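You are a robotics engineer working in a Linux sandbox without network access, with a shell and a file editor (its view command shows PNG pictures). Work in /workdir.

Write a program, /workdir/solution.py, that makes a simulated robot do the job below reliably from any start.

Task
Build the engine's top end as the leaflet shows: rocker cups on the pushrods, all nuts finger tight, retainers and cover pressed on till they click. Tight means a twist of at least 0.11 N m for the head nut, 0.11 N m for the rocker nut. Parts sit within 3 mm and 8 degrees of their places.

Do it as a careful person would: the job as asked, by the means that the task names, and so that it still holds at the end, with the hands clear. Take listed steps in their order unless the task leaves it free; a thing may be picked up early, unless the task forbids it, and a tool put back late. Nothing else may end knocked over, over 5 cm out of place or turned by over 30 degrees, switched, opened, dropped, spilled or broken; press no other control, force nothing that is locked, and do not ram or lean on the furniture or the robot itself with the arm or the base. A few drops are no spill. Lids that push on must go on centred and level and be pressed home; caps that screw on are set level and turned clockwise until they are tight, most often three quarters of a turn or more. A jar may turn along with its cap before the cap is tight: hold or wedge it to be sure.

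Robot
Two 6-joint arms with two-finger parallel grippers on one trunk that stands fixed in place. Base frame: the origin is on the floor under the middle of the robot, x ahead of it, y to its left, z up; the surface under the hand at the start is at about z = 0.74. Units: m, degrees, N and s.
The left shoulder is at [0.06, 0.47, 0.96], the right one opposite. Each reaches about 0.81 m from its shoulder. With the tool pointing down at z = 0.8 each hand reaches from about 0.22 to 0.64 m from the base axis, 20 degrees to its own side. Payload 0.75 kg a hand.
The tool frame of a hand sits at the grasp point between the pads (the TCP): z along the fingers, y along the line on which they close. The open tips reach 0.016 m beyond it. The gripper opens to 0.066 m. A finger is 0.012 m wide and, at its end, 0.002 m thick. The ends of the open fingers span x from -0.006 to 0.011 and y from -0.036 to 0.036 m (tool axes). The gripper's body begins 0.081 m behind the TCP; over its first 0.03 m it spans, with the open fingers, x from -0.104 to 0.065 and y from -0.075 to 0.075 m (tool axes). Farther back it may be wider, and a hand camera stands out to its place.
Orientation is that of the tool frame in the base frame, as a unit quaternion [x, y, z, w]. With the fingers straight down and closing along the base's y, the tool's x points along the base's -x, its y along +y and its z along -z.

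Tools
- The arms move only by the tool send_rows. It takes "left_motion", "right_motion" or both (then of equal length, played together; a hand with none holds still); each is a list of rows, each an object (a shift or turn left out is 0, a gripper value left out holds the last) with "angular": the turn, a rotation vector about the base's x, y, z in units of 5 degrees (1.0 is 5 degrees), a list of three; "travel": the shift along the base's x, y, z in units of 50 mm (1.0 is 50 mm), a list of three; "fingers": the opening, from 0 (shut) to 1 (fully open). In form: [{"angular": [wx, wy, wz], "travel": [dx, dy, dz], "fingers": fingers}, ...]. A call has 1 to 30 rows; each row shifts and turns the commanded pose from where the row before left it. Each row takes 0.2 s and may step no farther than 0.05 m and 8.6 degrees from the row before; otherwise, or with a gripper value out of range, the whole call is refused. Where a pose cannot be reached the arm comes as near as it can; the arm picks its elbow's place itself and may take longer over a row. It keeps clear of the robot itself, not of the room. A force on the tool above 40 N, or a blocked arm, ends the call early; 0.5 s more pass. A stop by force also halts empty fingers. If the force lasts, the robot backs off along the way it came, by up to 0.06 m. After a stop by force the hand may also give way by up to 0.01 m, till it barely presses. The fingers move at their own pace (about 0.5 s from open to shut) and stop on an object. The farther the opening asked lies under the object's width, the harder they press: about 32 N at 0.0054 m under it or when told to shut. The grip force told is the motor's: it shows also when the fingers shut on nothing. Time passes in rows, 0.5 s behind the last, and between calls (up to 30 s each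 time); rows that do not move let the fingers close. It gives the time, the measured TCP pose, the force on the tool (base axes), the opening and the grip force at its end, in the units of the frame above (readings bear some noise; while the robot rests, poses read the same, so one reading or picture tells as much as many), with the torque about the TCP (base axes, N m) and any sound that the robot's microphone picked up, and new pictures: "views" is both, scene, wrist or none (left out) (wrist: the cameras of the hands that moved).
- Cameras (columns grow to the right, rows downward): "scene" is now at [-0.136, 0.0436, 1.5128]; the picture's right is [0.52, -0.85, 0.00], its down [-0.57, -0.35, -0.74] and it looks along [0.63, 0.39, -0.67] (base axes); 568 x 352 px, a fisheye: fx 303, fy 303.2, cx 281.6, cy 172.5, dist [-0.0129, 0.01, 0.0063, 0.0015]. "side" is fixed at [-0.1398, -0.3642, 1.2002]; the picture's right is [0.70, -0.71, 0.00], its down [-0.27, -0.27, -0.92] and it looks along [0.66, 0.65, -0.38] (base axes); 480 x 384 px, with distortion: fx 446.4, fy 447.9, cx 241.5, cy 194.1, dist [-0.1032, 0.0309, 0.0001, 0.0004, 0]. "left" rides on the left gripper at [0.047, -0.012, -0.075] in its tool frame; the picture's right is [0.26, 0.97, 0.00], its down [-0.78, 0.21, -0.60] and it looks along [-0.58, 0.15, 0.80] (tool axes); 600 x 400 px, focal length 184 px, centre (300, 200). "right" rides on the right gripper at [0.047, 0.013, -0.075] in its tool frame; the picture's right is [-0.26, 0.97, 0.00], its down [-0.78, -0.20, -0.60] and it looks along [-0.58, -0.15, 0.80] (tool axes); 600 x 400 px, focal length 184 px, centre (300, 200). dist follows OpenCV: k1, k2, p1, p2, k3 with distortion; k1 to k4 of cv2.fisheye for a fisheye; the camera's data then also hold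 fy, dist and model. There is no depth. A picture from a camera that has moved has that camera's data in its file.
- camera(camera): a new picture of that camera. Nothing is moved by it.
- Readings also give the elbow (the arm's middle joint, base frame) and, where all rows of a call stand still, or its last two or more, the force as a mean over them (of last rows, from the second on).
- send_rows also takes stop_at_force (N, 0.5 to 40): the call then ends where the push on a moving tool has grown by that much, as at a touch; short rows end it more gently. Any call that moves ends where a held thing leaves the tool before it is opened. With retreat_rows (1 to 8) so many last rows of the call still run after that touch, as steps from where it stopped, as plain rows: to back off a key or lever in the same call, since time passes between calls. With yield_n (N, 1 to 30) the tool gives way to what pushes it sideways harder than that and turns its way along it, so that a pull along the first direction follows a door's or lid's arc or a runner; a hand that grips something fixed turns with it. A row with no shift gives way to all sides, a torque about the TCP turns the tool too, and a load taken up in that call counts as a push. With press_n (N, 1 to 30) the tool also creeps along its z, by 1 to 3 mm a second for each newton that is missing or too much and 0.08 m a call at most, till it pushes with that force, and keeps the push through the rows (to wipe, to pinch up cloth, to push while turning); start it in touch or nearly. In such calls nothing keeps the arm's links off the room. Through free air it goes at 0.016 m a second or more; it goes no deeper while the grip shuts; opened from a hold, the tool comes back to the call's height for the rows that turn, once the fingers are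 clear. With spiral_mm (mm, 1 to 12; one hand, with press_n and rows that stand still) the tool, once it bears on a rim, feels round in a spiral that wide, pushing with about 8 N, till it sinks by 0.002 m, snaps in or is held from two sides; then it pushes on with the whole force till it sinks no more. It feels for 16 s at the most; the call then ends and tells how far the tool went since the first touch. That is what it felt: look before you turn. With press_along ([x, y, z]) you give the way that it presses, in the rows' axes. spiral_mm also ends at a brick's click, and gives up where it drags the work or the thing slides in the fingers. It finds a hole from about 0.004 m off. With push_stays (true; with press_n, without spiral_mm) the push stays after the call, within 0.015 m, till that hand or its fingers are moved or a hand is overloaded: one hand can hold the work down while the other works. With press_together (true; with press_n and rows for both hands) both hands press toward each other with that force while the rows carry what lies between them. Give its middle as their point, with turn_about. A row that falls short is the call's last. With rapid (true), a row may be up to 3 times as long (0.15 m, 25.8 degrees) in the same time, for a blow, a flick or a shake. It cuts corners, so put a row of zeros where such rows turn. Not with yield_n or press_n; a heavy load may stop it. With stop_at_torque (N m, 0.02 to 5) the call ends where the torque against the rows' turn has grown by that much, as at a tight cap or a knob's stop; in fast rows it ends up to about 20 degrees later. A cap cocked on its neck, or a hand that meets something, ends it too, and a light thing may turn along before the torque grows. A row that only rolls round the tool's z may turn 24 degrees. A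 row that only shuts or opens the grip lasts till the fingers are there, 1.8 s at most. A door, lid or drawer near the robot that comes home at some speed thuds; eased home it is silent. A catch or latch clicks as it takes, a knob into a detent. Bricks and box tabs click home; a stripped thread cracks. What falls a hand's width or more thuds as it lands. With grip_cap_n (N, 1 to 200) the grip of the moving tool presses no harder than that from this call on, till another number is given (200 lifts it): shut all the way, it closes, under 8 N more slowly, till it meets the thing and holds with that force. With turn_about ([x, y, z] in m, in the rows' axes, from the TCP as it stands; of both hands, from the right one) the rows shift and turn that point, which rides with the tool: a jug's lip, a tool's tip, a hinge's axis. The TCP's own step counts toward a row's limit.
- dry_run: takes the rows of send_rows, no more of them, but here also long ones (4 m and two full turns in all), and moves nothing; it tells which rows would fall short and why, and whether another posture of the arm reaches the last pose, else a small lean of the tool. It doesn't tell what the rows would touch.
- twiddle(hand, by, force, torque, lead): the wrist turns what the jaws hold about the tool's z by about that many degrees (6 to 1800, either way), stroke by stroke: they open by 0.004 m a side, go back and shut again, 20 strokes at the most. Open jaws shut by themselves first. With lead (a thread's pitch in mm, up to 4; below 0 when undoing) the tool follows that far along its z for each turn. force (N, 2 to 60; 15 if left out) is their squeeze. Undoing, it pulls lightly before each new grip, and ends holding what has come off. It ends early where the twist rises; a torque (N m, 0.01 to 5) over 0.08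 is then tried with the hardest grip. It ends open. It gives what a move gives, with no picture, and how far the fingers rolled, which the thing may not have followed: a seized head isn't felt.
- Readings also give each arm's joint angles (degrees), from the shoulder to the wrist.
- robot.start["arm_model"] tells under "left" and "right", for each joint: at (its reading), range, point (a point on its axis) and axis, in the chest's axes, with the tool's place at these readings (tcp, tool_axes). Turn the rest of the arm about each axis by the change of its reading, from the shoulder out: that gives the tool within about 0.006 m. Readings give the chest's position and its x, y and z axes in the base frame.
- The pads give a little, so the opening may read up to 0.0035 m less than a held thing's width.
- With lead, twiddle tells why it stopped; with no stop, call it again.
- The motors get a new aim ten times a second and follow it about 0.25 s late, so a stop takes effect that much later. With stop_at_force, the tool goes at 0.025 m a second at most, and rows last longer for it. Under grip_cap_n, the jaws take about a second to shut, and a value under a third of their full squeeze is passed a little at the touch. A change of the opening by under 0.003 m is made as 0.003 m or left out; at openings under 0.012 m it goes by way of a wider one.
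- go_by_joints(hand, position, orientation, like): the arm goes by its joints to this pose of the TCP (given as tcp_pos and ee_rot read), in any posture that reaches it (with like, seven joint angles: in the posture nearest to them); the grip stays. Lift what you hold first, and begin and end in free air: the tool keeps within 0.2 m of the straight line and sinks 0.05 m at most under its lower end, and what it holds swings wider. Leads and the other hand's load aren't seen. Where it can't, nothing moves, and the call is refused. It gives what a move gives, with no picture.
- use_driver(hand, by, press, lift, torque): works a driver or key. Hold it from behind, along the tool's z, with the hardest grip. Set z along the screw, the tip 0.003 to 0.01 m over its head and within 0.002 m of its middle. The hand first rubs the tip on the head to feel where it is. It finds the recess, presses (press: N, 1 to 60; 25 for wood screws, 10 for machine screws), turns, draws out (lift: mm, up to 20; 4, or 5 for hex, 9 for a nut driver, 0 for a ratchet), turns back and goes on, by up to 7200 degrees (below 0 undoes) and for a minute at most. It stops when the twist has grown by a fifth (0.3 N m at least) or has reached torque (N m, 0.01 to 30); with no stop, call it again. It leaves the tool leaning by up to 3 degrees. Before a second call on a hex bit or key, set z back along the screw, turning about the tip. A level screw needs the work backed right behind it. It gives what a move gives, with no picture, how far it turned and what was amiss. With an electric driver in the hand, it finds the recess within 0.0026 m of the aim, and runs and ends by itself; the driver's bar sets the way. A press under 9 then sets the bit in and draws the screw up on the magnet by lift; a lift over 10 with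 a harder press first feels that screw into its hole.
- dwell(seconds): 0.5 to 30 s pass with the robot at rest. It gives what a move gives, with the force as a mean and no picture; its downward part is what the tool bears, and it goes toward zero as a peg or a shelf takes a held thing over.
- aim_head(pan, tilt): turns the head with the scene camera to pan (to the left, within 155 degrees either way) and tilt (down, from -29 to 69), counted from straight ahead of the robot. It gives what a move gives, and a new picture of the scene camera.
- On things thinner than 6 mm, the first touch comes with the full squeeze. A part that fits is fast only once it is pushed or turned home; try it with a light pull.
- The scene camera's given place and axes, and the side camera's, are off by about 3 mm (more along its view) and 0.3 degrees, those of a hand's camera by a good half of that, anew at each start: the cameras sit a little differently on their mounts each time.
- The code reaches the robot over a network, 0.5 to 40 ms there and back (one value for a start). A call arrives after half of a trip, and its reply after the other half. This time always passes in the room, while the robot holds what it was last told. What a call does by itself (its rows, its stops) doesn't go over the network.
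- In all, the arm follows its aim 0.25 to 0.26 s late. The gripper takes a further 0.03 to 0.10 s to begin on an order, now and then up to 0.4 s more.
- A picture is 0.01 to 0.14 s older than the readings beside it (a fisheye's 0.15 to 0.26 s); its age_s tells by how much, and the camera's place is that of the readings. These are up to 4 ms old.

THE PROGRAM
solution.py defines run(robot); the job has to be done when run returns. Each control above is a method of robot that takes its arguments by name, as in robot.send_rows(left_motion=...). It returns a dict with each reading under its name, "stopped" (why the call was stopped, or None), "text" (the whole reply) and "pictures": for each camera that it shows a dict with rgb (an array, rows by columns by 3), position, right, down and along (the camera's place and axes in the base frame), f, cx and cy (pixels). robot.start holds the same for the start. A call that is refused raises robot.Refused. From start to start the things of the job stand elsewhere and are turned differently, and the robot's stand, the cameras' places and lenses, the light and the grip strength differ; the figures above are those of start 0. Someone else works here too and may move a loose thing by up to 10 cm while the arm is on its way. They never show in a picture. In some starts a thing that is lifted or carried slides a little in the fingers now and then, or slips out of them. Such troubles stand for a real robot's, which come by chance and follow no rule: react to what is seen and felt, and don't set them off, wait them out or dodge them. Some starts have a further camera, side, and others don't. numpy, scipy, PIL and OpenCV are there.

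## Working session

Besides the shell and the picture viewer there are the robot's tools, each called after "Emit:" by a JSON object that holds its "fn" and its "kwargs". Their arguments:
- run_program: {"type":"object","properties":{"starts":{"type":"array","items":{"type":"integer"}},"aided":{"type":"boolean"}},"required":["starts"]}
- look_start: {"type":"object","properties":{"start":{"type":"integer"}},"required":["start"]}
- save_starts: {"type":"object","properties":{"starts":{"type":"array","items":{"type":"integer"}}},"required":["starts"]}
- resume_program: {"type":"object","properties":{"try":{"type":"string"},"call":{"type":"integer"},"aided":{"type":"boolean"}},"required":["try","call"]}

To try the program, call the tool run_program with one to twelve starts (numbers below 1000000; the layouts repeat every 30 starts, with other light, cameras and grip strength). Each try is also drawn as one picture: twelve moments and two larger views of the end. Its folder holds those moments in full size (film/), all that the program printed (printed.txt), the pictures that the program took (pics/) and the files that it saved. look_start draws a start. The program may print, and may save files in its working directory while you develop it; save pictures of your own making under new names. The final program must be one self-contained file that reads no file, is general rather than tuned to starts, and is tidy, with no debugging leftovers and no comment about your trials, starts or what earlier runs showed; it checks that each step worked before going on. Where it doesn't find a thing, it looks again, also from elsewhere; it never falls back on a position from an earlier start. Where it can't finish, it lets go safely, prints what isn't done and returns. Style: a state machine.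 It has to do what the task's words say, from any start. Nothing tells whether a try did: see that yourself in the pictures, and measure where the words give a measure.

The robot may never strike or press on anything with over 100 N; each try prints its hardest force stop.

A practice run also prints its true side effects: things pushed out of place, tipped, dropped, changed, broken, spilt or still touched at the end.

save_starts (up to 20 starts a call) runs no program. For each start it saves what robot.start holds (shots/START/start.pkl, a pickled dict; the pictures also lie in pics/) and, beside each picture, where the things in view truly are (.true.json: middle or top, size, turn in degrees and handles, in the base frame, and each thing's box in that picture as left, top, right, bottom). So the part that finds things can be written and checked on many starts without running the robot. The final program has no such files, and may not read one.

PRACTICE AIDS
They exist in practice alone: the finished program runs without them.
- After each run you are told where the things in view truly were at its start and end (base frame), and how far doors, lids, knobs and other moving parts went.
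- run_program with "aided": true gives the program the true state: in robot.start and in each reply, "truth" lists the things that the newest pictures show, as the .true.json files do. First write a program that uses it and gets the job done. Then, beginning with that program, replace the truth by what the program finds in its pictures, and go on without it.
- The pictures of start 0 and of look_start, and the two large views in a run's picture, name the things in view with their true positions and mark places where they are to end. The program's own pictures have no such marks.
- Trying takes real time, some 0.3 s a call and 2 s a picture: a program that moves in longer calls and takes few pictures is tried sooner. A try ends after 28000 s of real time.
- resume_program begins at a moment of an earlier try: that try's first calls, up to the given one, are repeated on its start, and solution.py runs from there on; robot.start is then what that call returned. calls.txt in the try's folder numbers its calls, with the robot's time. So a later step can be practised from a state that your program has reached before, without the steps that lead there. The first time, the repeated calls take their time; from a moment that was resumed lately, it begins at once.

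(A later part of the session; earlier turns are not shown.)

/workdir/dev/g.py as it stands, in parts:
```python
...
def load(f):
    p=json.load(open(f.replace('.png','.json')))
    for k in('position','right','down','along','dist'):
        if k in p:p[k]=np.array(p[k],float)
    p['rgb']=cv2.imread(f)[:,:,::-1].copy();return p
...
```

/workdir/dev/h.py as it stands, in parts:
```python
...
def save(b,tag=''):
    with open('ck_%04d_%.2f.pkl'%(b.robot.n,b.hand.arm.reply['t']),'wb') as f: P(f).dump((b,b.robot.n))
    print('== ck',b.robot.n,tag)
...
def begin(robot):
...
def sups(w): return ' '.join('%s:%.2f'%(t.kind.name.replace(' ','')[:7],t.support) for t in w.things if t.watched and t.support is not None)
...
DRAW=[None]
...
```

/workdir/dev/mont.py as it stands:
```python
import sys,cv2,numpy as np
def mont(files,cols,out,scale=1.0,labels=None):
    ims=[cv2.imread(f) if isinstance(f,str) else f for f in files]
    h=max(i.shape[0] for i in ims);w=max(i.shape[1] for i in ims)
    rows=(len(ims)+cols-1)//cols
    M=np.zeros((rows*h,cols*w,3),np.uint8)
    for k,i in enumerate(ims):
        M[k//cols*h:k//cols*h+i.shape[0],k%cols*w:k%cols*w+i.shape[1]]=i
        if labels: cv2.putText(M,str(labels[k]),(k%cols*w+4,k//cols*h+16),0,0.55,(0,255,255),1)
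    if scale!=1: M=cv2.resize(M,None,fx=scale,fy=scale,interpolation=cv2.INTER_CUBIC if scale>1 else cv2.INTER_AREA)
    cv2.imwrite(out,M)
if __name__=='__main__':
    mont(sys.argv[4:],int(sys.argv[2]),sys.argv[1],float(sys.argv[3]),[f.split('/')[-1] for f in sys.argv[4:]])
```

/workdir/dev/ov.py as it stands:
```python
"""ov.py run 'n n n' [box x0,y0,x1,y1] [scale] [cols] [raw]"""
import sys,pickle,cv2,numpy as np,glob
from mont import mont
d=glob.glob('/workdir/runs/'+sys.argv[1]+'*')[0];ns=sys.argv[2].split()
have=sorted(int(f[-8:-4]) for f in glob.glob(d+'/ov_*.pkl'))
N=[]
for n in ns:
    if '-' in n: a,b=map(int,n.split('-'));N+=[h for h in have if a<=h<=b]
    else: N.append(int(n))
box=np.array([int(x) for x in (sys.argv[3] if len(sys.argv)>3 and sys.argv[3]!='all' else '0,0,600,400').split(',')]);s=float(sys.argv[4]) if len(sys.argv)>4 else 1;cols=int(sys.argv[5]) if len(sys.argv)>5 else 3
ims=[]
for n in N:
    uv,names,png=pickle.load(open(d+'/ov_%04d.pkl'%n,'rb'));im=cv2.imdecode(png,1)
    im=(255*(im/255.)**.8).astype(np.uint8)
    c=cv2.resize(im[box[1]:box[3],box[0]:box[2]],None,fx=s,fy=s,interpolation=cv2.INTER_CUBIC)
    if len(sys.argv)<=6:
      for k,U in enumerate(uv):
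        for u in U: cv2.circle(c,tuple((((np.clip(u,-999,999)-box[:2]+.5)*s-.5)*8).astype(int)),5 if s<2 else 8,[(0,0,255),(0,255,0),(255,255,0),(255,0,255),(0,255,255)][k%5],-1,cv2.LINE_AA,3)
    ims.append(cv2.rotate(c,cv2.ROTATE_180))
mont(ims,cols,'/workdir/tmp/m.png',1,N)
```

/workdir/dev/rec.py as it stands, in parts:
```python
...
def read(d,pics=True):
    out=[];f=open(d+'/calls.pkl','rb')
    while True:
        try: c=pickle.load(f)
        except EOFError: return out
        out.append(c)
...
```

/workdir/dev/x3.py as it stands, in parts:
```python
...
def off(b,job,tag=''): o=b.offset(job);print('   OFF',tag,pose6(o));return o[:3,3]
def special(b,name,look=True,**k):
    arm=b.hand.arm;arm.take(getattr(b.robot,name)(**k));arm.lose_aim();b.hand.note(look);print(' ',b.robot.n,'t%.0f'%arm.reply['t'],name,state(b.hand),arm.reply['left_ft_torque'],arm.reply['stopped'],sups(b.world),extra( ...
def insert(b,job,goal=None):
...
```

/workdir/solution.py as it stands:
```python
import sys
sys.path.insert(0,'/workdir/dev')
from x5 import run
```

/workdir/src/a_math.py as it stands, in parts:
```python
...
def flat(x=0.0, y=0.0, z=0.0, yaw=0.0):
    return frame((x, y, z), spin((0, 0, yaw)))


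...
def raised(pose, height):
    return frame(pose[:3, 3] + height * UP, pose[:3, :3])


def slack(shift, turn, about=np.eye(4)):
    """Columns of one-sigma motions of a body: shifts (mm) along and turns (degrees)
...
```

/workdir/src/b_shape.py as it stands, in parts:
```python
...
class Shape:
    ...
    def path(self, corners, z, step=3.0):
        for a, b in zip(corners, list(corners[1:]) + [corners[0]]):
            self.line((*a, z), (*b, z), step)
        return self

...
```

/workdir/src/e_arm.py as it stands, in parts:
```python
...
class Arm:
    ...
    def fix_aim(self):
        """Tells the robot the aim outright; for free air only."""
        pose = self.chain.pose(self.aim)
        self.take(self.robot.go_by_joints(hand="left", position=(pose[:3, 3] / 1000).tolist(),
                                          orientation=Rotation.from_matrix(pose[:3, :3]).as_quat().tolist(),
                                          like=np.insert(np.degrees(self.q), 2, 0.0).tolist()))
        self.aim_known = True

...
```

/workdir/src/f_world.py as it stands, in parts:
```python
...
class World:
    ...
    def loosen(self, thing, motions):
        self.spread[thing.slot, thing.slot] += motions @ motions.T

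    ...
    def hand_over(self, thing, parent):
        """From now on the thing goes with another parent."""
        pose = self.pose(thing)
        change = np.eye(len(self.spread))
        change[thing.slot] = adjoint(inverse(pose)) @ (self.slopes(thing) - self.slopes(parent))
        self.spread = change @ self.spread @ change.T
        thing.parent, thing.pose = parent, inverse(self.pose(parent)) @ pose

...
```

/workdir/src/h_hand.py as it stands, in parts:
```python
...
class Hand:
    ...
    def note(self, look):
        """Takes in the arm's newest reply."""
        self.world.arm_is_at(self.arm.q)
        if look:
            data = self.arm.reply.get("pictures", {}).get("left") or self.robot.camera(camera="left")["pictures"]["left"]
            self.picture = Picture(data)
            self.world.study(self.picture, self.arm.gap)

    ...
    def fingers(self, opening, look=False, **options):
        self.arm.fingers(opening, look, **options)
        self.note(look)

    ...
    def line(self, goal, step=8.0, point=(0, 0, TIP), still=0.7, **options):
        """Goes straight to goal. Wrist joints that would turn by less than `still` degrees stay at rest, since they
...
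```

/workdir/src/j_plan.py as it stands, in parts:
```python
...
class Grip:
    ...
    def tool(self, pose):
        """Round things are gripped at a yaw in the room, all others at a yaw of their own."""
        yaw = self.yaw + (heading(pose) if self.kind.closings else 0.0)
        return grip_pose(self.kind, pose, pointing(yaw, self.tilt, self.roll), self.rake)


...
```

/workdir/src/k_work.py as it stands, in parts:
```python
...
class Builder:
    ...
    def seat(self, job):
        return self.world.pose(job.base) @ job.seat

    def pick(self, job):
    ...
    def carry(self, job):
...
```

```bash
cd /workdir; head -24 runs/016_start0/printed.txt | cut -c1-260; python3 dev/ov.py 016 "78 79 81 84 88 90 93 96 99" 220,110,380,260 3.5 3
```

```text
resumed /workdir/runs/011_start0/ck_0073_212.30.pkl
  74 t214 line err [-1.3  2.   1. ] [ 0.5  0.1 -0.3] F[ 0.  0. -2.] gap 65.9/0N tray:0.53 head:0.71  
  75 t219 travel err [ 0.3 -1.7 -0.6] [0.  0.  0.5] F[1. 0. 1.] gap 24.5/0N block:0.66 tray:0.74 headnut:0.03  
search 0.6750910867377389
  76 t222 travel err [2.4 1.  1.5] [-0.  -0.3  0.2] F[-3.  2.  0.] gap 24.5/0N block:0.71 tray:0.74 headnut:0.75  
  77 t224 line err [0.6 1.5 0.9] [-0.  -0.2 -0.4] F[ 1. -0.  2.] gap 24.5/0N block:0.69 tray:0.75 headnut:0.72  
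  78 t227 line err [ 0.8 -3.6  2.3] [-0.  -0.4 -0.7] F[-2.  2.  2.] gap 24.5/0N tray:0.71 headnut:0.67  
  79 t228 fingers  F[-2.  2.  1.] gap 12.2/32N   left_mean force: [-1.98, 2.41, 1.53]
  80 t230 line err [ 0.1  0.5 -0.2] [ 0.  -0.2 -0.1] F[ 0. -0. -3.] gap 12.2/32N block:0.71 tray:0.75 headnut:0.58 held [ 3.3  0.  24.2] [-89.6 155.3  -0.9] 
grip 59.99999999999999 0.0 [ 47.58  35.79  87.99  -1.61  55.78 -11.09]
== ck 80 picked
  81 t236 travel err [-0.1  0.9 -1. ] [ 0.3 -0.2 -0.3] F[ 1. -0.  1.] gap 12.2/32N block:0.69 tray:0.65 cover:0.74 head:0.77 headnut:0.71 held [ 3.3 -0.  24.1] [-89.6 155.2  -0.9] 
  82 t238 line err [-0.   0.1  0.1] [ 0.3  0.  -0.5] F[0. 0. 2.] gap 12.2/32N block:0.74 tray:0.62 cover:0.86 head:0.74 headnut:0.72 held [ 3.3 -0.  24.2] [-89.7 155.2  -0.8] 
== ck 82 carried
  83 t239 line err [-0.   0.2 -0.3] [ 0.3  0.3 -0.5] F[-2.  1.  1.] gap 12.2/32N block:0.72 tray:0.61 cover:0.86 head:0.73 headnut:0.64 held [ 3.3 -0.  24.1] [-89.6 155.2  -0.8] 
   OFF 4.5 [-0.3 -0.1 11.3] [-0.3  0.3 19.5]
  84 t241 line err [ 0.3 -0.3  1.2] [ 0.3  0.3 -0.5] F[-2.  1.  1.] gap 12.2/32N block:0.78 tray:0.63 cover:0.89 head:0.73 headnut:0.67 held [ 3.3 -0.  24.1] [-89.6 155.1  -0.7] 
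   OFF 3 [ 0.2  0.3 11.4] [-0.2  0.3 19.5]
  85 t242 line err [-0.3  0.1 -0.9] [ 0.2  0.1 -0.5] F[ 2. -1.  1.] gap 12.2/32N block:0.81 tray:0.61 cover:0.90 head:0.70 headnut:0.61 held [ 3.3 -0.  24.1] [-89.6 155.1  -0.8] 
   OFF 1 [-0.1 -0.3  7.3] [ 0.   0.1 19.5]
  86 t244 line err [-0.  -0.1  0.3] [ 0.1 -0.2 -0.5] F[-2.  0.  0.] gap 12.2/32N block:0.82 tray:0.60 cover:0.89 head:0.75 headnut:0.68 held [ 3.2 -0.  24.2] [-89.6 155.   -0.8] 
   OFF -1 [0.1 0.  6.4] [ 0.2  0.  19.5]
  87 t245 line err [ 0.1 -0.1  2.1] [ 0.1 -0.2 -0.5] F[-4.  2.  6.] gap 12.2/33N block:0.83 tray:0.62 cover:0.91 head:0.73 headnut:0.66 held [ 3.2 -0.  24.2] [-89.6 155.   -0.8] 
   OFF -3 [0.1 0.1 6.2] [ 0.2  0.  19.5]Traceback (most recent call last):
  File "/workdir/dev/ov.py", line 13, in <module>
    uv,names,png=pickle.load(open(d+'/ov_%04d.pkl'%n,'rb'));im=cv2.imdecode(png,1)
                             ~~~~^^^^^^^^^^^^^^^^^^^^^^^^^
FileNotFoundError: [Errno 2] No such file or directory: '/workdir/runs/016_start0/ov_0079.pkl'
```

View /workdir/tmp/m.png

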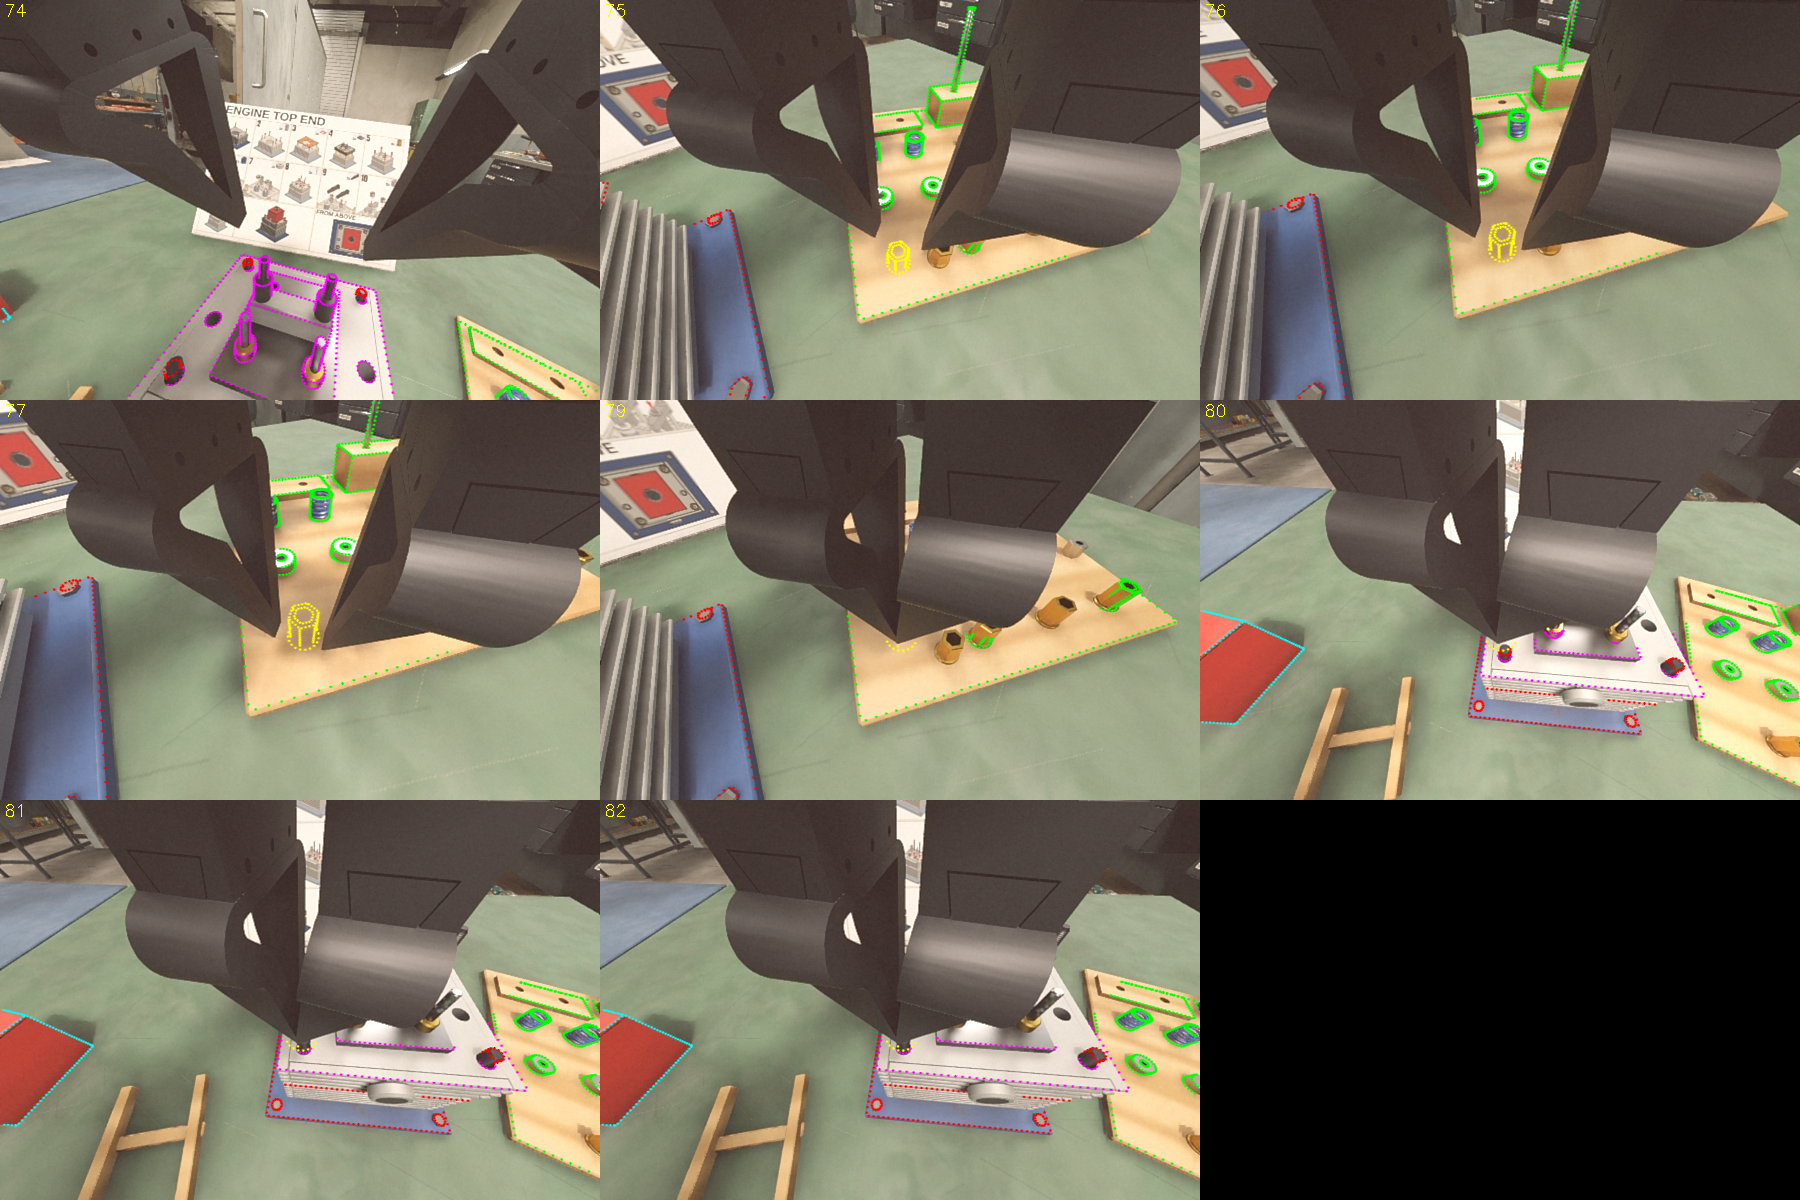

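```bash
cd /workdir; sed -i 's/    else: N.append(int(n))/    elif int(n) in have: N.append(int(n))/' dev/ov.py; python3 dev/ov.py 016 "78 81 84 88 90 93 96 99" 230,100,370,230 3 4; python3 - <<'E'
import sys;sys.path.insert(0,'dev')
from rec import *
for n,k,r in read('runs/016_start0'):
    if n=='twiddle': print(r['text']);print()
E
```

```text
t: 273.7
left_tcp_pos: [0.4118, 0.3942, 0.8795]
left_ee_rot: [0.085, 0.996, 0.011, -0.01]
left_ft_force: [1.4, -0.2, 0.0]
left_mean force: [1.42, -0.62, 0.24]
left_ft_torque: [0.03, 0.02, -0.02]
left_finger_gap: 0.0212
left_grasp_force: 0.0
left_joint angles: [12.8, 10.6, 0.0, 112.7, -1.3, 58.0, 3.7]
left_elbow: [0.1708, 0.4451, 1.2442]
right_tcp_pos: [0.2995, -0.3998, 1.0681]
right_ee_rot: [-0.001, 1.0, 0.003, -0.001]
right_ft_force: [-0.4, 0.4, -0.8]
right_mean force: [0.0, -0.06, 0.08]
right_ft_torque: [0.01, -0.06, 0.02]
right_finger_gap: 0.0659
right_grasp_force: 0.0
right_joint angles: [16.1, -20.7, 0.0, 109.5, 0.3, 91.3, 16.0]
right_elbow: [0.012, -0.484, 1.262]
chest position: [0.0, -0.0001, 0.96]
chest axes: [[1.0, 0.0, 0.0], [0.0, 1.0, 0.0], [0.0, 0.0, 1.0]]
head pan, tilt: [28.0, 48.0]
fingers rolled: 360.0
strokes: 4

t: 301.3
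left_tcp_pos: [0.4135, 0.394, 0.8791]
left_ee_rot: [0.07, 0.998, 0.01, -0.006]
left_ft_force: [-2.0, 0.8, 0.7]
left_mean force: [-0.85, 0.17, -0.92]
left_ft_torque: [0.0, -0.12, 0.0]
left_finger_gap: 0.0216
left_grasp_force: 0.0
left_joint angles: [12.7, 10.6, 0.0, 112.7, -1.2, 57.5, 5.4]
left_elbow: [0.1708, 0.4451, 1.2442]
right_tcp_pos: [0.2995, -0.3998, 1.0681]
right_ee_rot: [-0.001, 1.0, 0.003, -0.001]
right_ft_force: [-0.8, -0.1, -0.2]
right_mean force: [0.01, 0.08, -0.1]
right_ft_torque: [-0.02, 0.01, -0.03]
right_finger_gap: 0.0659
right_grasp_force: 0.0
right_joint angles: [16.1, -20.7, 0.0, 109.5, 0.3, 91.3, 16.0]
right_elbow: [0.012, -0.484, 1.262]
chest position: [0.0, -0.0001, 0.96]
chest axes: [[1.0, 0.0, 0.0], [0.0, 1.0, 0.0], [0.0, 0.0, 1.0]]
head pan, tilt: [28.0, 48.0]
fingers rolled: 360.0
strokes: 4

t: 328.6
left_tcp_pos: [0.4118, 0.3942, 0.8778]
left_ee_rot: [0.055, 0.998, 0.007, -0.007]
left_ft_force: [0.4, -0.7, -1.1]
left_mean force: [0.99, -0.34, -1.16]
left_ft_torque: [-0.01, 0.09, -0.02]
left_finger_gap: 0.0212
left_grasp_force: 0.2
left_joint angles: [12.6, 10.6, 0.0, 113.1, -0.9, 57.3, 6.7]
left_elbow: [0.1708, 0.4451, 1.2442]
right_tcp_pos: [0.2995, -0.3998, 1.0681]
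right_ee_rot: [-0.001, 1.0, 0.003, -0.001]
right_ft_force: [-1.0, -0.8, 0.0]
right_mean force: [-0.24, -0.08, -0.14]
right_ft_torque: [-0.01, 0.04, -0.01]
right_finger_gap: 0.0659
right_grasp_force: 0.1
right_joint angles: [16.1, -20.7, 0.0, 109.5, 0.3, 91.3, 16.0]
right_elbow: [0.012, -0.484, 1.262]
chest position: [0.0, -0.0001, 0.96]
chest axes: [[1.0, 0.0, 0.0], [0.0, 1.0, 0.0], [0.0, 0.0, 1.0]]
head pan, tilt: [28.0, 48.0]
fingers rolled: 360.0
strokes: 4

t: 355.5
left_tcp_pos: [0.4115, 0.3943, 0.8759]
left_ee_rot: [0.041, 0.999, 0.006, -0.006]
left_ft_force: [2.5, 0.2, -0.1]
left_mean force: [2.1, -0.79, -1.42]
left_ft_torque: [0.02, 0.08, 0.02]
left_finger_gap: 0.0212
left_grasp_force: 0.3
left_joint angles: [12.5, 10.6, 0.0, 113.5, -0.7, 56.7, 8.1]
left_elbow: [0.1708, 0.4451, 1.2442]
right_tcp_pos: [0.2995, -0.3998, 1.0681]
right_ee_rot: [-0.001, 1.0, 0.003, -0.001]
right_ft_force: [-0.4, -0.2, -0.5]
right_mean force: [0.34, -0.13, 0.06]
right_ft_torque: [-0.02, -0.02, 0.01]
right_finger_gap: 0.0659
right_grasp_force: 0.1
right_joint angles: [16.1, -20.7, 0.0, 109.5, 0.3, 91.3, 16.0]
right_elbow: [0.012, -0.484, 1.262]
chest position: [0.0, -0.0001, 0.96]
chest axes: [[1.0, 0.0, 0.0], [0.0, 1.0, 0.0], [0.0, 0.0, 1.0]]
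head pan, tilt: [28.0, 48.0]
fingers rolled: 360.0
strokes: 4
```

View /workdir/tmp/m.png

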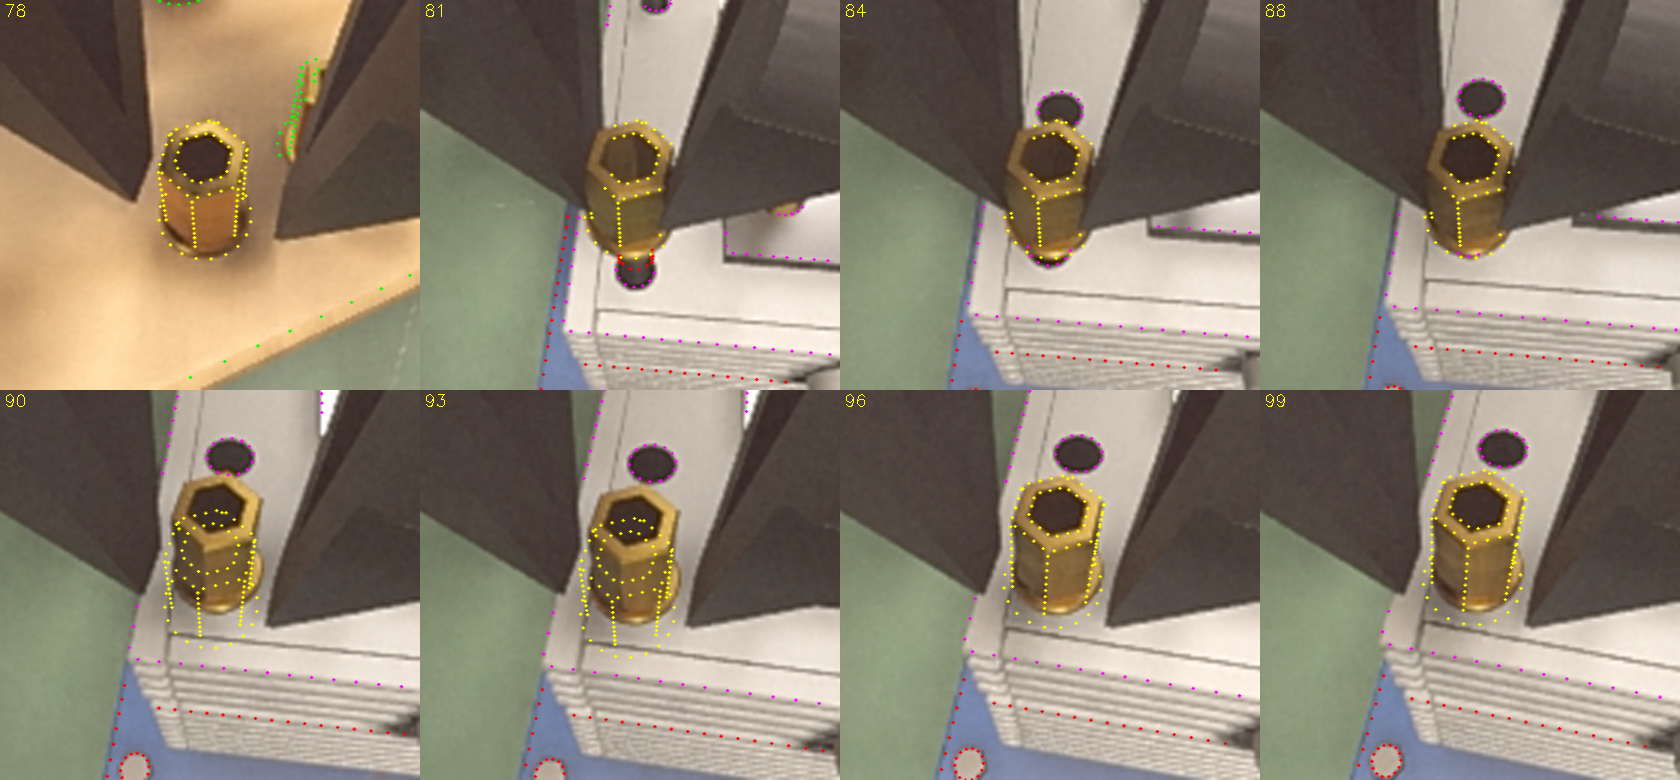

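```bash
cd /workdir; cat > dev/x5.py <<'E'
from x3 import *
def run(robot):
    b=begin(robot);DRAW[0]=b.robot;hand=b.hand;w=b.world;arm=hand.arm
    job=b.jobs[4];z=6
    for by in (720,720,360,360,180):
        t=time.time()
        special(b,'twiddle',look=False,hand='left',by=by,lead=1.25,torque=0.15);print(arm.q/DEG,time.time()-t)
        z=max(0,z-by/360*1.25)
        w.put(job.thing,job.base,job.seat@flat(z=z),slack((.1,.1,1.5),(.3,.3,20)));hand.note(True);z=off(b,job,sups(w))[2]
    save(b)
E
```

```text
(no output)
```

Emit:
{"fn": "resume_program", "kwargs": {"try": "016_start0", "call": 88}}

```text
start 0: the program ran to its end; ended at 420 s after 10 calls; force stops 0; side effects: none; picture: runs/017_start0/film.png
truly, at the start (base frame, m): locating dowel middle [0.566, 0.089, 0.76], turned -111.0 degrees; locating dowel middle [0.548, 0.042, 0.76], turned -111.0 degrees; copper head gasket middle [0.355, 0.532, 0.755], turned -76.0 degrees; cylinder head middle [0.53, 0.536, 0.784], turned -76.0 degrees; valve spring middle [0.51, 0.11, 0.761], turned -111.0 degrees; engine pushrod middle [0.522, -0.023, 0.805], turned -111.0 degrees; rocker arm middle [0.444, 0.018, 0.757], turned -111.0 degrees; valve spring middle [0.492, 0.064, 0.761], turned -111.0 degrees; engine pushrod middle [0.503, -0.075, 0.805], turned -111.0 degrees; rocker arm middle [0.427, -0.024, 0.757], turned -111.0 degrees; head nut middle [0.398, 0.153, 0.761], turned -111.0 degrees; head nut middle [0.377, 0.099, 0.761], turned -111.0 degrees; head nut middle [0.356, 0.045, 0.761], turned -111.0 degrees; head nut middle [0.335, -0.009, 0.761], turned -111.0 degrees; spring retainer middle [0.454, 0.132, 0.754], turned -111.0 degrees; rocker nut middle [0.439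, -0.074, 0.757], turned -111.0 degrees
truly, at the end (base frame, m): locating dowel middle [0.445, 0.394, 0.824], turned -79.0 degrees; copper head gasket middle [0.455, 0.339, 0.823], turned -90.0 degrees; cylinder head middle [0.45, 0.34, 0.868], turned -90.0 degrees; valve spring middle [0.509, 0.111, 0.761], turned -111.0 degrees; engine pushrod middle [0.522, -0.023, 0.805], turned -111.0 degrees; rocker arm middle [0.443, 0.018, 0.757], turned -111.0 degrees; valve spring middle [0.491, 0.064, 0.761], turned -111.0 degrees; engine pushrod middle [0.503, -0.074, 0.805], turned -111.0 degrees; rocker arm middle [0.427, -0.024, 0.757], turned -111.0 degrees; head nut middle [0.412, 0.394, 0.865], turned -85.0 degrees; head nut middle [0.376, 0.099, 0.761], turned -111.0 degrees; head nut middle [0.356, 0.045, 0.761], turned -111.0 degrees; head nut middle [0.335, -0.009, 0.761], turned -111.0 degrees; spring retainer middle [0.453, 0.132, 0.754], turned -111.0 degrees; rocker nut middle [0.439, -0.073, 0.757], turned -111.0 degrees; spring retainer middle [0.435, 0.085, 0.754], turned -111.0 degrees
resumed /workdir/runs/016_start0/ck_0088_246.50.pkl
  89 t300 twiddle F[-2. -0.  0.] gap 20.9/0N [-0.01, -0.08, 0.03] None block:0.82 tray:0.60 cover:0.91 head:0.72 headnut:0.73 left_mean force: [-3.01, 0.72, -1.04] | fingers rolled: 720.0 | strokes: 6
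[ 12.29  11.27 112.    -0.88  58.5   93.7 ] 18.84699249267578
   OFF cover:0.74 head:0.57 headnut:0.65 [-0.   0.   4.3] [-0.   0.1 14.3]
  91 t341 twiddle F[-1.  0. -1.] gap 23.4/0N [-0.05, -0.05, -0.05] None cover:0.74 head:0.57 headnut:0.65 left_mean force: [-0.59, 0.47, -2.0] | fingers rolled: 720.0 | strokes: 5
[ 12.49  11.29 112.49  -0.61  58.08 -84.41] 15.298742294311523
   OFF block:0.61 tray:0.57 head:0.74 headnut:0.60 [0.  0.  1.5] [ 0.  -0.1 -5.5]
  93 t368 twiddle F[-1.  0. -1.] gap 21.6/0N [-0.02, -0.1, -0.02] None block:0.61 tray:0.57 head:0.74 headnut:0.60 left_mean force: [-0.63, 0.17, -1.5] | fingers rolled: 360.0 | strokes: 3
[ 12.1   11.47 112.42  -0.19  58.21 -84.31] 14.052669048309326
   OFF block:0.62 tray:0.56 head:0.78 headnut:0.57 [ 0.  -0.   0.1] [ 0.   0.1 -3.9]
  95 t402 twiddle F[1. 0. 1.] gap 21.2/0N [0.05, 0.11, -0.02] the twist at the wrist rose to the torque asked for block:0.62 tray:0.56 head:0.78 headnut:0.57 left_mean force: [1.02, -0.23, 0.59] | fingers rolled: 322.0 | strokes: 4 | stopped: the twist at the wrist rose to the torque asked for
[ 12.29  11.64 112.09  -0.49  58.47 -25.69] 17.265212535858154
   OFF block:0.77 head:0.63 headnut:0.64 [ 0.  -0.  -0.9] [0.1 0.  4. ]
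  97 t420 twiddle F[-1. -0.  1.] gap 0.0/25N [0.03, 0.0, 0.01] the grip shut on nothing block:0.77 head:0.63 headnut:0.64 left_mean force: [-1.15, 0.16, 0.16] | fingers rolled: 79.0 | strokes: 2 | stopped: the grip shut on nothing
[  11.31   11.99  110.     -1.34   59.52 -126.42] 7.714756011962891
   OFF block:0.67 head:0.82 [0. 0. 0.] [0. 0. 0.]
== ck 98
```

```bash
cd /workdir; python3 dev/ov.py 017 "89-99" 200,80,400,260 2 5; python3 - <<'E'
import json
d=json.load(open('/workdir/shots/0/pics/000_scene.true.json'))
for t in (d if isinstance(d,list) else d.get('things',d)): print(t)
E
```

```text
{'name': 'locating dowel', 'centre': [0.566, 0.089, 0.76], 'size': [0.01, 0.01, 0.02], 'yaw': -111.0, 'tilt': 0, 'foot_top_z': [0.75, 0.77]}
{'name': 'locating dowel', 'centre': [0.548, 0.042, 0.76], 'size': [0.01, 0.01, 0.02], 'yaw': -111.0, 'tilt': 0, 'foot_top_z': [0.75, 0.77]}
{'name': 'copper head gasket', 'centre': [0.355, 0.532, 0.755], 'size': [0.124, 0.104, 0.002], 'yaw': -76.0, 'tilt': 0, 'foot_top_z': [0.754, 0.756], 'box': [213, 190, 259, 221]}
{'name': 'cylinder head', 'centre': [0.53, 0.536, 0.784], 'size': [0.138, 0.124, 0.089], 'yaw': -76.0, 'tilt': 0, 'foot_top_z': [0.74, 0.829], 'box': [241, 156, 287, 190]}
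{'name': 'valve spring', 'centre': [0.51, 0.11, 0.761], 'size': [0.02, 0.019, 0.022], 'yaw': -111.0, 'tilt': 0, 'foot_top_z': [0.75, 0.772]}
{'name': 'engine pushrod', 'centre': [0.522, -0.023, 0.805], 'size': [0.006, 0.006, 0.109], 'yaw': -111.0, 'tilt': 0, 'foot_top_z': [0.75, 0.859]}
{'name': 'rocker arm', 'centre': [0.444, 0.018, 0.757], 'size': [0.016, 0.064, 0.015], 'yaw': -111.0, 'tilt': 0, 'foot_top_z': [0.75, 0.765], 'box': [383, 243, 397, 257]}
{'name': 'valve spring', 'centre': [0.492, 0.064, 0.761], 'size': [0.02, 0.019, 0.022], 'yaw': -111.0, 'tilt': 0, 'foot_top_z': [0.75, 0.772]}
{'name': 'engine pushrod', 'centre': [0.503, -0.075, 0.805], 'size': [0.006, 0.006, 0.109], 'yaw': -111.0, 'tilt': 0, 'foot_top_z': [0.75, 0.859]}
{'name': 'rocker arm', 'centre': [0.427, -0.024, 0.757], 'size': [0.016, 0.064, 0.015], 'yaw': -111.0, 'tilt': 0, 'foot_top_z': [0.75, 0.765], 'box': [393, 252, 408, 267]}
{'name': 'head nut', 'centre': [0.398, 0.153, 0.761], 'size': [0.017, 0.017, 0.022], 'yaw': -111.0, 'tilt': 0, 'foot_top_z': [0.75, 0.772]}
{'name': 'head nut', 'centre': [0.377, 0.099, 0.761], 'size': [0.017, 0.017, 0.022], 'yaw': -111.0, 'tilt': 0, 'foot_top_z': [0.75, 0.772]}
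{'name': 'head nut', 'centre': [0.356, 0.045, 0.761], 'size': [0.017, 0.017, 0.022], 'yaw': -111.0, 'tilt': 0, 'foot_top_z': [0.75, 0.772]}
{'name': 'head nut', 'centre': [0.335, -0.009, 0.761], 'size': [0.017, 0.017, 0.022], 'yaw': -111.0, 'tilt': 0, 'foot_top_z': [0.75, 0.772], 'box': [383, 276, 390, 285]}
{'name': 'spring retainer', 'centre': [0.454, 0.132, 0.754], 'size': [0.02, 0.019, 0.008], 'yaw': -111.0, 'tilt': 0, 'foot_top_z': [0.75, 0.758]}
{'name': 'rocker nut', 'centre': [0.439, -0.074, 0.757], 'size': [0.016, 0.014, 0.014], 'yaw': -111.0, 'tilt': 0, 'foot_top_z': [0.75, 0.764]}
```

View /workdir/tmp/m.png

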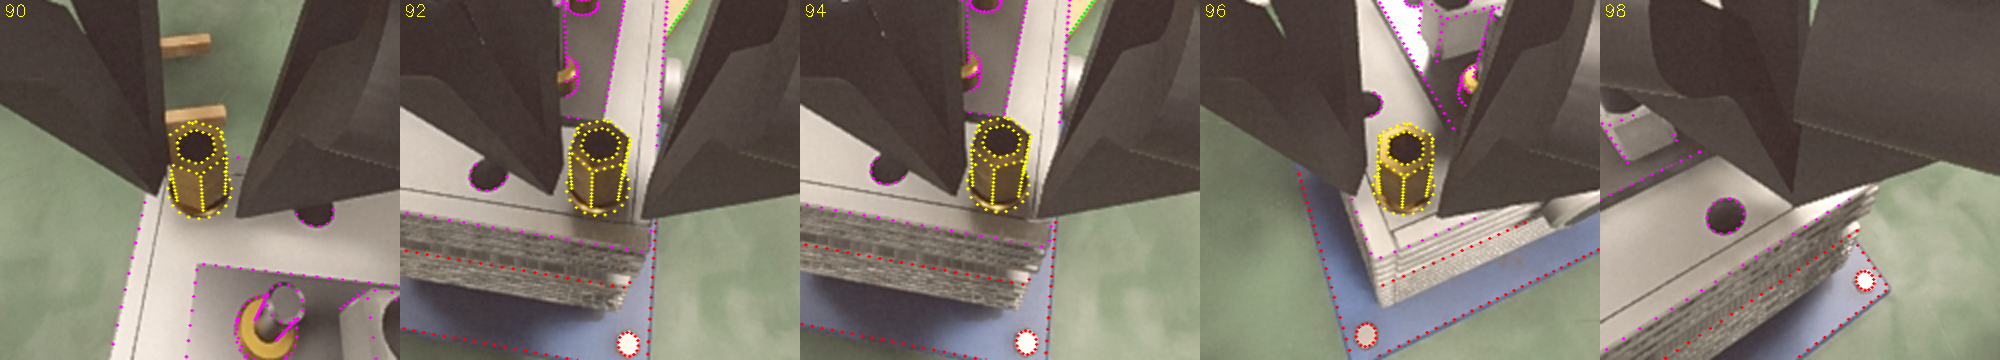

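```bash
cd /workdir; for d in runs/007_start15 runs/007_start23 runs/009_start0 runs/010_start0 runs/016_start0; do echo $d; ls -l --time-style=full-iso $d/pics | awk '{print $7}' | sort | sed -n '2p;$p'; ls -l --time-style=full-iso $d | awk '{print $7,$9}' | grep -E 'solution|calls|film'; tail -1 $d/calls.txt; done; nproc; free -g
```

```text
runs/007_start15
00:00:00.000000000
00:00:00.000000000
16:24:43.002961371 calls.pkl
00:00:00.000000000 calls.txt
16:24:49.988449776 film
00:00:00.000000000 film.png
16:23:00.140865765 solution.py
129 241.3 s send_rows
runs/007_start23
00:00:00.000000000
00:00:00.000000000
16:24:42.362545167 calls.pkl
00:00:00.000000000 calls.txt
16:24:49.436449749 film
00:00:00.000000000 film.png
16:23:00.545609218 solution.py
128 238.8 s send_rows
runs/009_start0
00:00:00.000000000
00:00:00.000000000
16:36:36.020483529 calls.pkl
00:00:00.000000000 calls.txt
16:36:47.140484060 film
00:00:00.000000000 film.png
16:35:11.627077582 solution.py
62 172.9 s send_rows
runs/010_start0
00:00:00.000000000
00:00:00.000000000
16:38:20.011587297 calls.pkl
00:00:00.000000000 calls.txt
16:38:33.964489167 film
00:00:00.000000000 film.png
16:37:46.566528920 solution.py
76 190.8 s send_rows
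runs/016_start0
00:00:00.000000000
00:00:00.000000000
16:54:05.784533714 calls.pkl
00:00:00.000000000 calls.txt
16:54:17.100534255 film
00:00:00.000000000 film.png
16:52:53.611275280 solution.py
100 355.8 s camera
2
               total        used        free      shared  buff/cache   available
Mem:               3           0           3           0           0           3
Swap:              0           0           0
```

```bash
cd /workdir; cat > dev/x6.py <<'E'
from x3 import *
def release(b,job,extra=8):
    hand=b.hand;w=b.world;arm=hand.arm
    w.hand_over(job.thing,job.base);w.loosen(job.thing,slack((.7,.7,1.5),2))
    hand.fingers(job.kind.width+extra,look=True);off(b,job,'open')
    tip=carry(w.tool(),(0,0,TIP))[2];top=b.seat(job)[2,3]+job.kind.height
    hand.line(raised(w.tool(),top-tip+25),look=True);off(b,job,'after')
    if not arm.aim_known: arm.fix_aim();hand.note(False)
def run(robot):
    b=begin(robot);DRAW[0]=b.robot;hand=b.hand;w=b.world;arm=hand.arm
    b.jobs[4].thing.watched=False
    hand.line(raised(w.tool(),50));arm.fix_aim();hand.note(True)
    for job in b.jobs[8:10]:
        b.pick(job);print('grip',b.grip.yaw/DEG,b.grip.tilt/DEG);b.carry(job)
        insert(b,job);release(b,job);save(b,'done')
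    for job in b.jobs[10:11]:
        b.pick(job);print('grip',b.grip.yaw/DEG,b.grip.tilt/DEG);b.carry(job)
        for h in (4.5,3,1,-2,-5,-8): hand.line(b.aim(job,job.entry+h),3,look=True,free=h>2);off(b,job,h)
        save(b,'on')
        for f in (5,10,15,20,25):
            special(b,'send_rows',left_motion=[{}]*8,press_n=f,press_along=[0,0,-1],views='wrist');off(b,job,f)
        release(b,job);save(b,'done')
E
sed -i 's/x5/x6/' solution.py
```

```text
(no output)
```

Emit:
{"fn": "resume_program", "kwargs": {"try": "017_start0", "call": 98}}

```text
start 0: the program ran to its end; ended at 548 s after 58 calls; force stops 0; side effects: none; picture: runs/018_start0/film.png
truly, at the start (base frame, m): locating dowel middle [0.566, 0.089, 0.76], turned -111.0 degrees; locating dowel middle [0.548, 0.042, 0.76], turned -111.0 degrees; copper head gasket middle [0.355, 0.532, 0.755], turned -76.0 degrees; cylinder head middle [0.53, 0.536, 0.784], turned -76.0 degrees; valve spring middle [0.51, 0.11, 0.761], turned -111.0 degrees; engine pushrod middle [0.522, -0.023, 0.805], turned -111.0 degrees; rocker arm middle [0.444, 0.018, 0.757], turned -111.0 degrees; valve spring middle [0.492, 0.064, 0.761], turned -111.0 degrees; engine pushrod middle [0.503, -0.075, 0.805], turned -111.0 degrees; rocker arm middle [0.427, -0.024, 0.757], turned -111.0 degrees; head nut middle [0.398, 0.153, 0.761], turned -111.0 degrees; head nut middle [0.377, 0.099, 0.761], turned -111.0 degrees; head nut middle [0.356, 0.045, 0.761], turned -111.0 degrees; head nut middle [0.335, -0.009, 0.761], turned -111.0 degrees; spring retainer middle [0.454, 0.132, 0.754], turned -111.0 degrees; rocker nut middle [0.439, -0.074, 0.757], turned -111.0 degrees
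truly, at the end (base frame, m): copper head gasket middle [0.455, 0.339, 0.823], turned -90.0 degrees; cylinder head middle [0.45, 0.34, 0.868], turned -90.0 degrees; valve spring middle [0.43, 0.361, 0.871], turned -89.0 degrees; engine pushrod middle [0.522, -0.023, 0.805], turned -111.0 degrees; rocker arm middle [0.443, 0.018, 0.757], turned -111.0 degrees; valve spring middle [0.43, 0.319, 0.871], turned -56.0 degrees; engine pushrod middle [0.503, -0.074, 0.805], turned -111.0 degrees; rocker arm middle [0.427, -0.024, 0.757], turned -111.0 degrees; head nut middle [0.412, 0.394, 0.865], turned -85.0 degrees; head nut middle [0.376, 0.099, 0.761], turned -111.0 degrees; head nut middle [0.356, 0.045, 0.761], turned -111.0 degrees; head nut middle [0.335, -0.009, 0.761], turned -111.0 degrees; spring retainer middle [0.43, 0.361, 0.886], turned -88.0 degrees; rocker nut middle [0.439, -0.074, 0.757], turned -111.0 degrees; spring retainer middle [0.435, 0.085, 0.754], turned -111.0 degrees; rocker nut middle [0.383, -0.052, 0.757], turned -111.0 degrees
[ 109.7 -142.6    0.5] 
   OFF 3 [ 0.4 -0.  13.6] [ 0.1  0.2 -0.3]
  145 t527 line err [-0.4 -0.3 -0.4] [ 0.4  0.3 -0.3] F[-2.  1. -0.] gap 18.7/32N block:0.75 tray:0.54 head:0.79 spring:0.74 spring:0.59 retaine:0.51 held [ 5.1 -0.  17. ] [ 109.7 -142.7    0.7] 
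   OFF 1 [ 0.3 -0.5 10.5] [-0.1  0.4 -0.3]
  146 t528 line err [-0.7  0.2  0.2] [ 0.3 -0.  -0.2] F[-1.  0.  2.] gap 18.7/32N block:0.74 tray:0.56 head:0.84 spring:0.38 spring:0.57 retaine:0.51 held [ 5. -0. 17.] [-109.7  142.6   -0.9] 
   OFF -2 [-0.2 -0.7  8. ] [ 0.2  0.3 -0.2]
  147 t530 line err [-0.7  0.1 -0.5] [ 0.5  0.3 -0.2] F[-3.  0.  1.] gap 18.7/32N block:0.74 tray:0.59 head:0.81 spring:0.30 spring:0.64 retaine:0.51 held [ 5. -0. 17.] [-109.7  142.5   -1.1] 
   OFF -5 [-0.1 -0.7  4.3] [-0.2  0.5 -0.3]
  148 t531 line err [ 0.  -0.1 -0.5] [ 0.5  0.1 -0.3] F[-0.  0.  5.] gap 18.7/32N block:0.73 tray:0.57 head:0.80 spring:0.71 retaine:0.53 held [ 5. -0. 17.] [-109.6  142.4   -1.2] 
   OFF -8 [0.1 0.  1.4] [ 0.1  0.4 -0.3]
== ck 148 on
  149 t534 send_rows F[ 0. -1.  6.] gap 18.7/32N [-0.06, -0.09, -0.01] None block:0.72 tray:0.58 head:0.79 spring:0.69 retaine:0.58 left_mean force: [0.04, -0.66, 6.95]
   OFF 5 [0.1 0.1 1.4] [ 0.3  0.4 -0.3]
  150 t536 send_rows F[-3.  0. 11.] gap 18.7/33N [0.02, 0.0, 0.02] None block:0.73 tray:0.56 head:0.77 spring:0.68 retaine:0.57 left_mean force: [-2.43, 0.07, 11.62]
   OFF 10 [0.1 0.1 1.2] [ 0.5  0.3 -0.3]
  151 t538 send_rows F[-5.  1. 16.] gap 18.7/32N [0.06, 0.23, 0.01] None block:0.72 tray:0.60 head:0.76 spring:0.66 retaine:0.58 left_mean force: [-3.46, 0.49, 15.66]
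   OFF 15 [0.1 0.3 0.9] [ 0.8  0.3 -0.2]
  152 t541 send_rows F[-5.  2. 24.] gap 18.7/32N [-0.1, 0.45, 0.02] None block:0.72 tray:0.57 head:0.74 spring:0.46 spring:0.67 retaine:0.63 left_mean force: [-5.16, 1.48, 19.86] | heard: snap
   OFF 20 [ 0.4  0.6 -1.3] [ 1.3  0.2 -0.2]
  153 t543 send_rows F[-7.  1. 26.] gap 18.7/32N [-0.14, 0.48, -0.06] None block:0.73 tray:0.57 head:0.75 spring:0.54 spring:0.67 retaine:0.67 left_mean force: [-6.47, 1.7, 25.93]
   OFF 25 [ 0.4  0.7 -1.3] [ 1.4  0.1 -0.2]
  154 t545 fingers  F[2. 0. 0.] gap 27.7/0N block:0.72 tray:0.58 head:0.75 spring:0.52 spring:0.65 retaine:0.64  left_mean force: [0.69, -0.13, 2.52]
   OFF open [ 0.2 -0.   0.2] [ 2.5 -0.9 -0.2]
  155 t547 line err [ -1.    0.4 -11.1] [ 0.1  0.6 -0. ] F[ 1. -1. -2.] gap 27.7/0N block:0.77 tray:0.55 head:0.82 spring:0.56 retaine:0.72  
   OFF after [ 0.2 -0.1  0.3] [ 2.4 -1.  -0.2]
== ck 156 done
```

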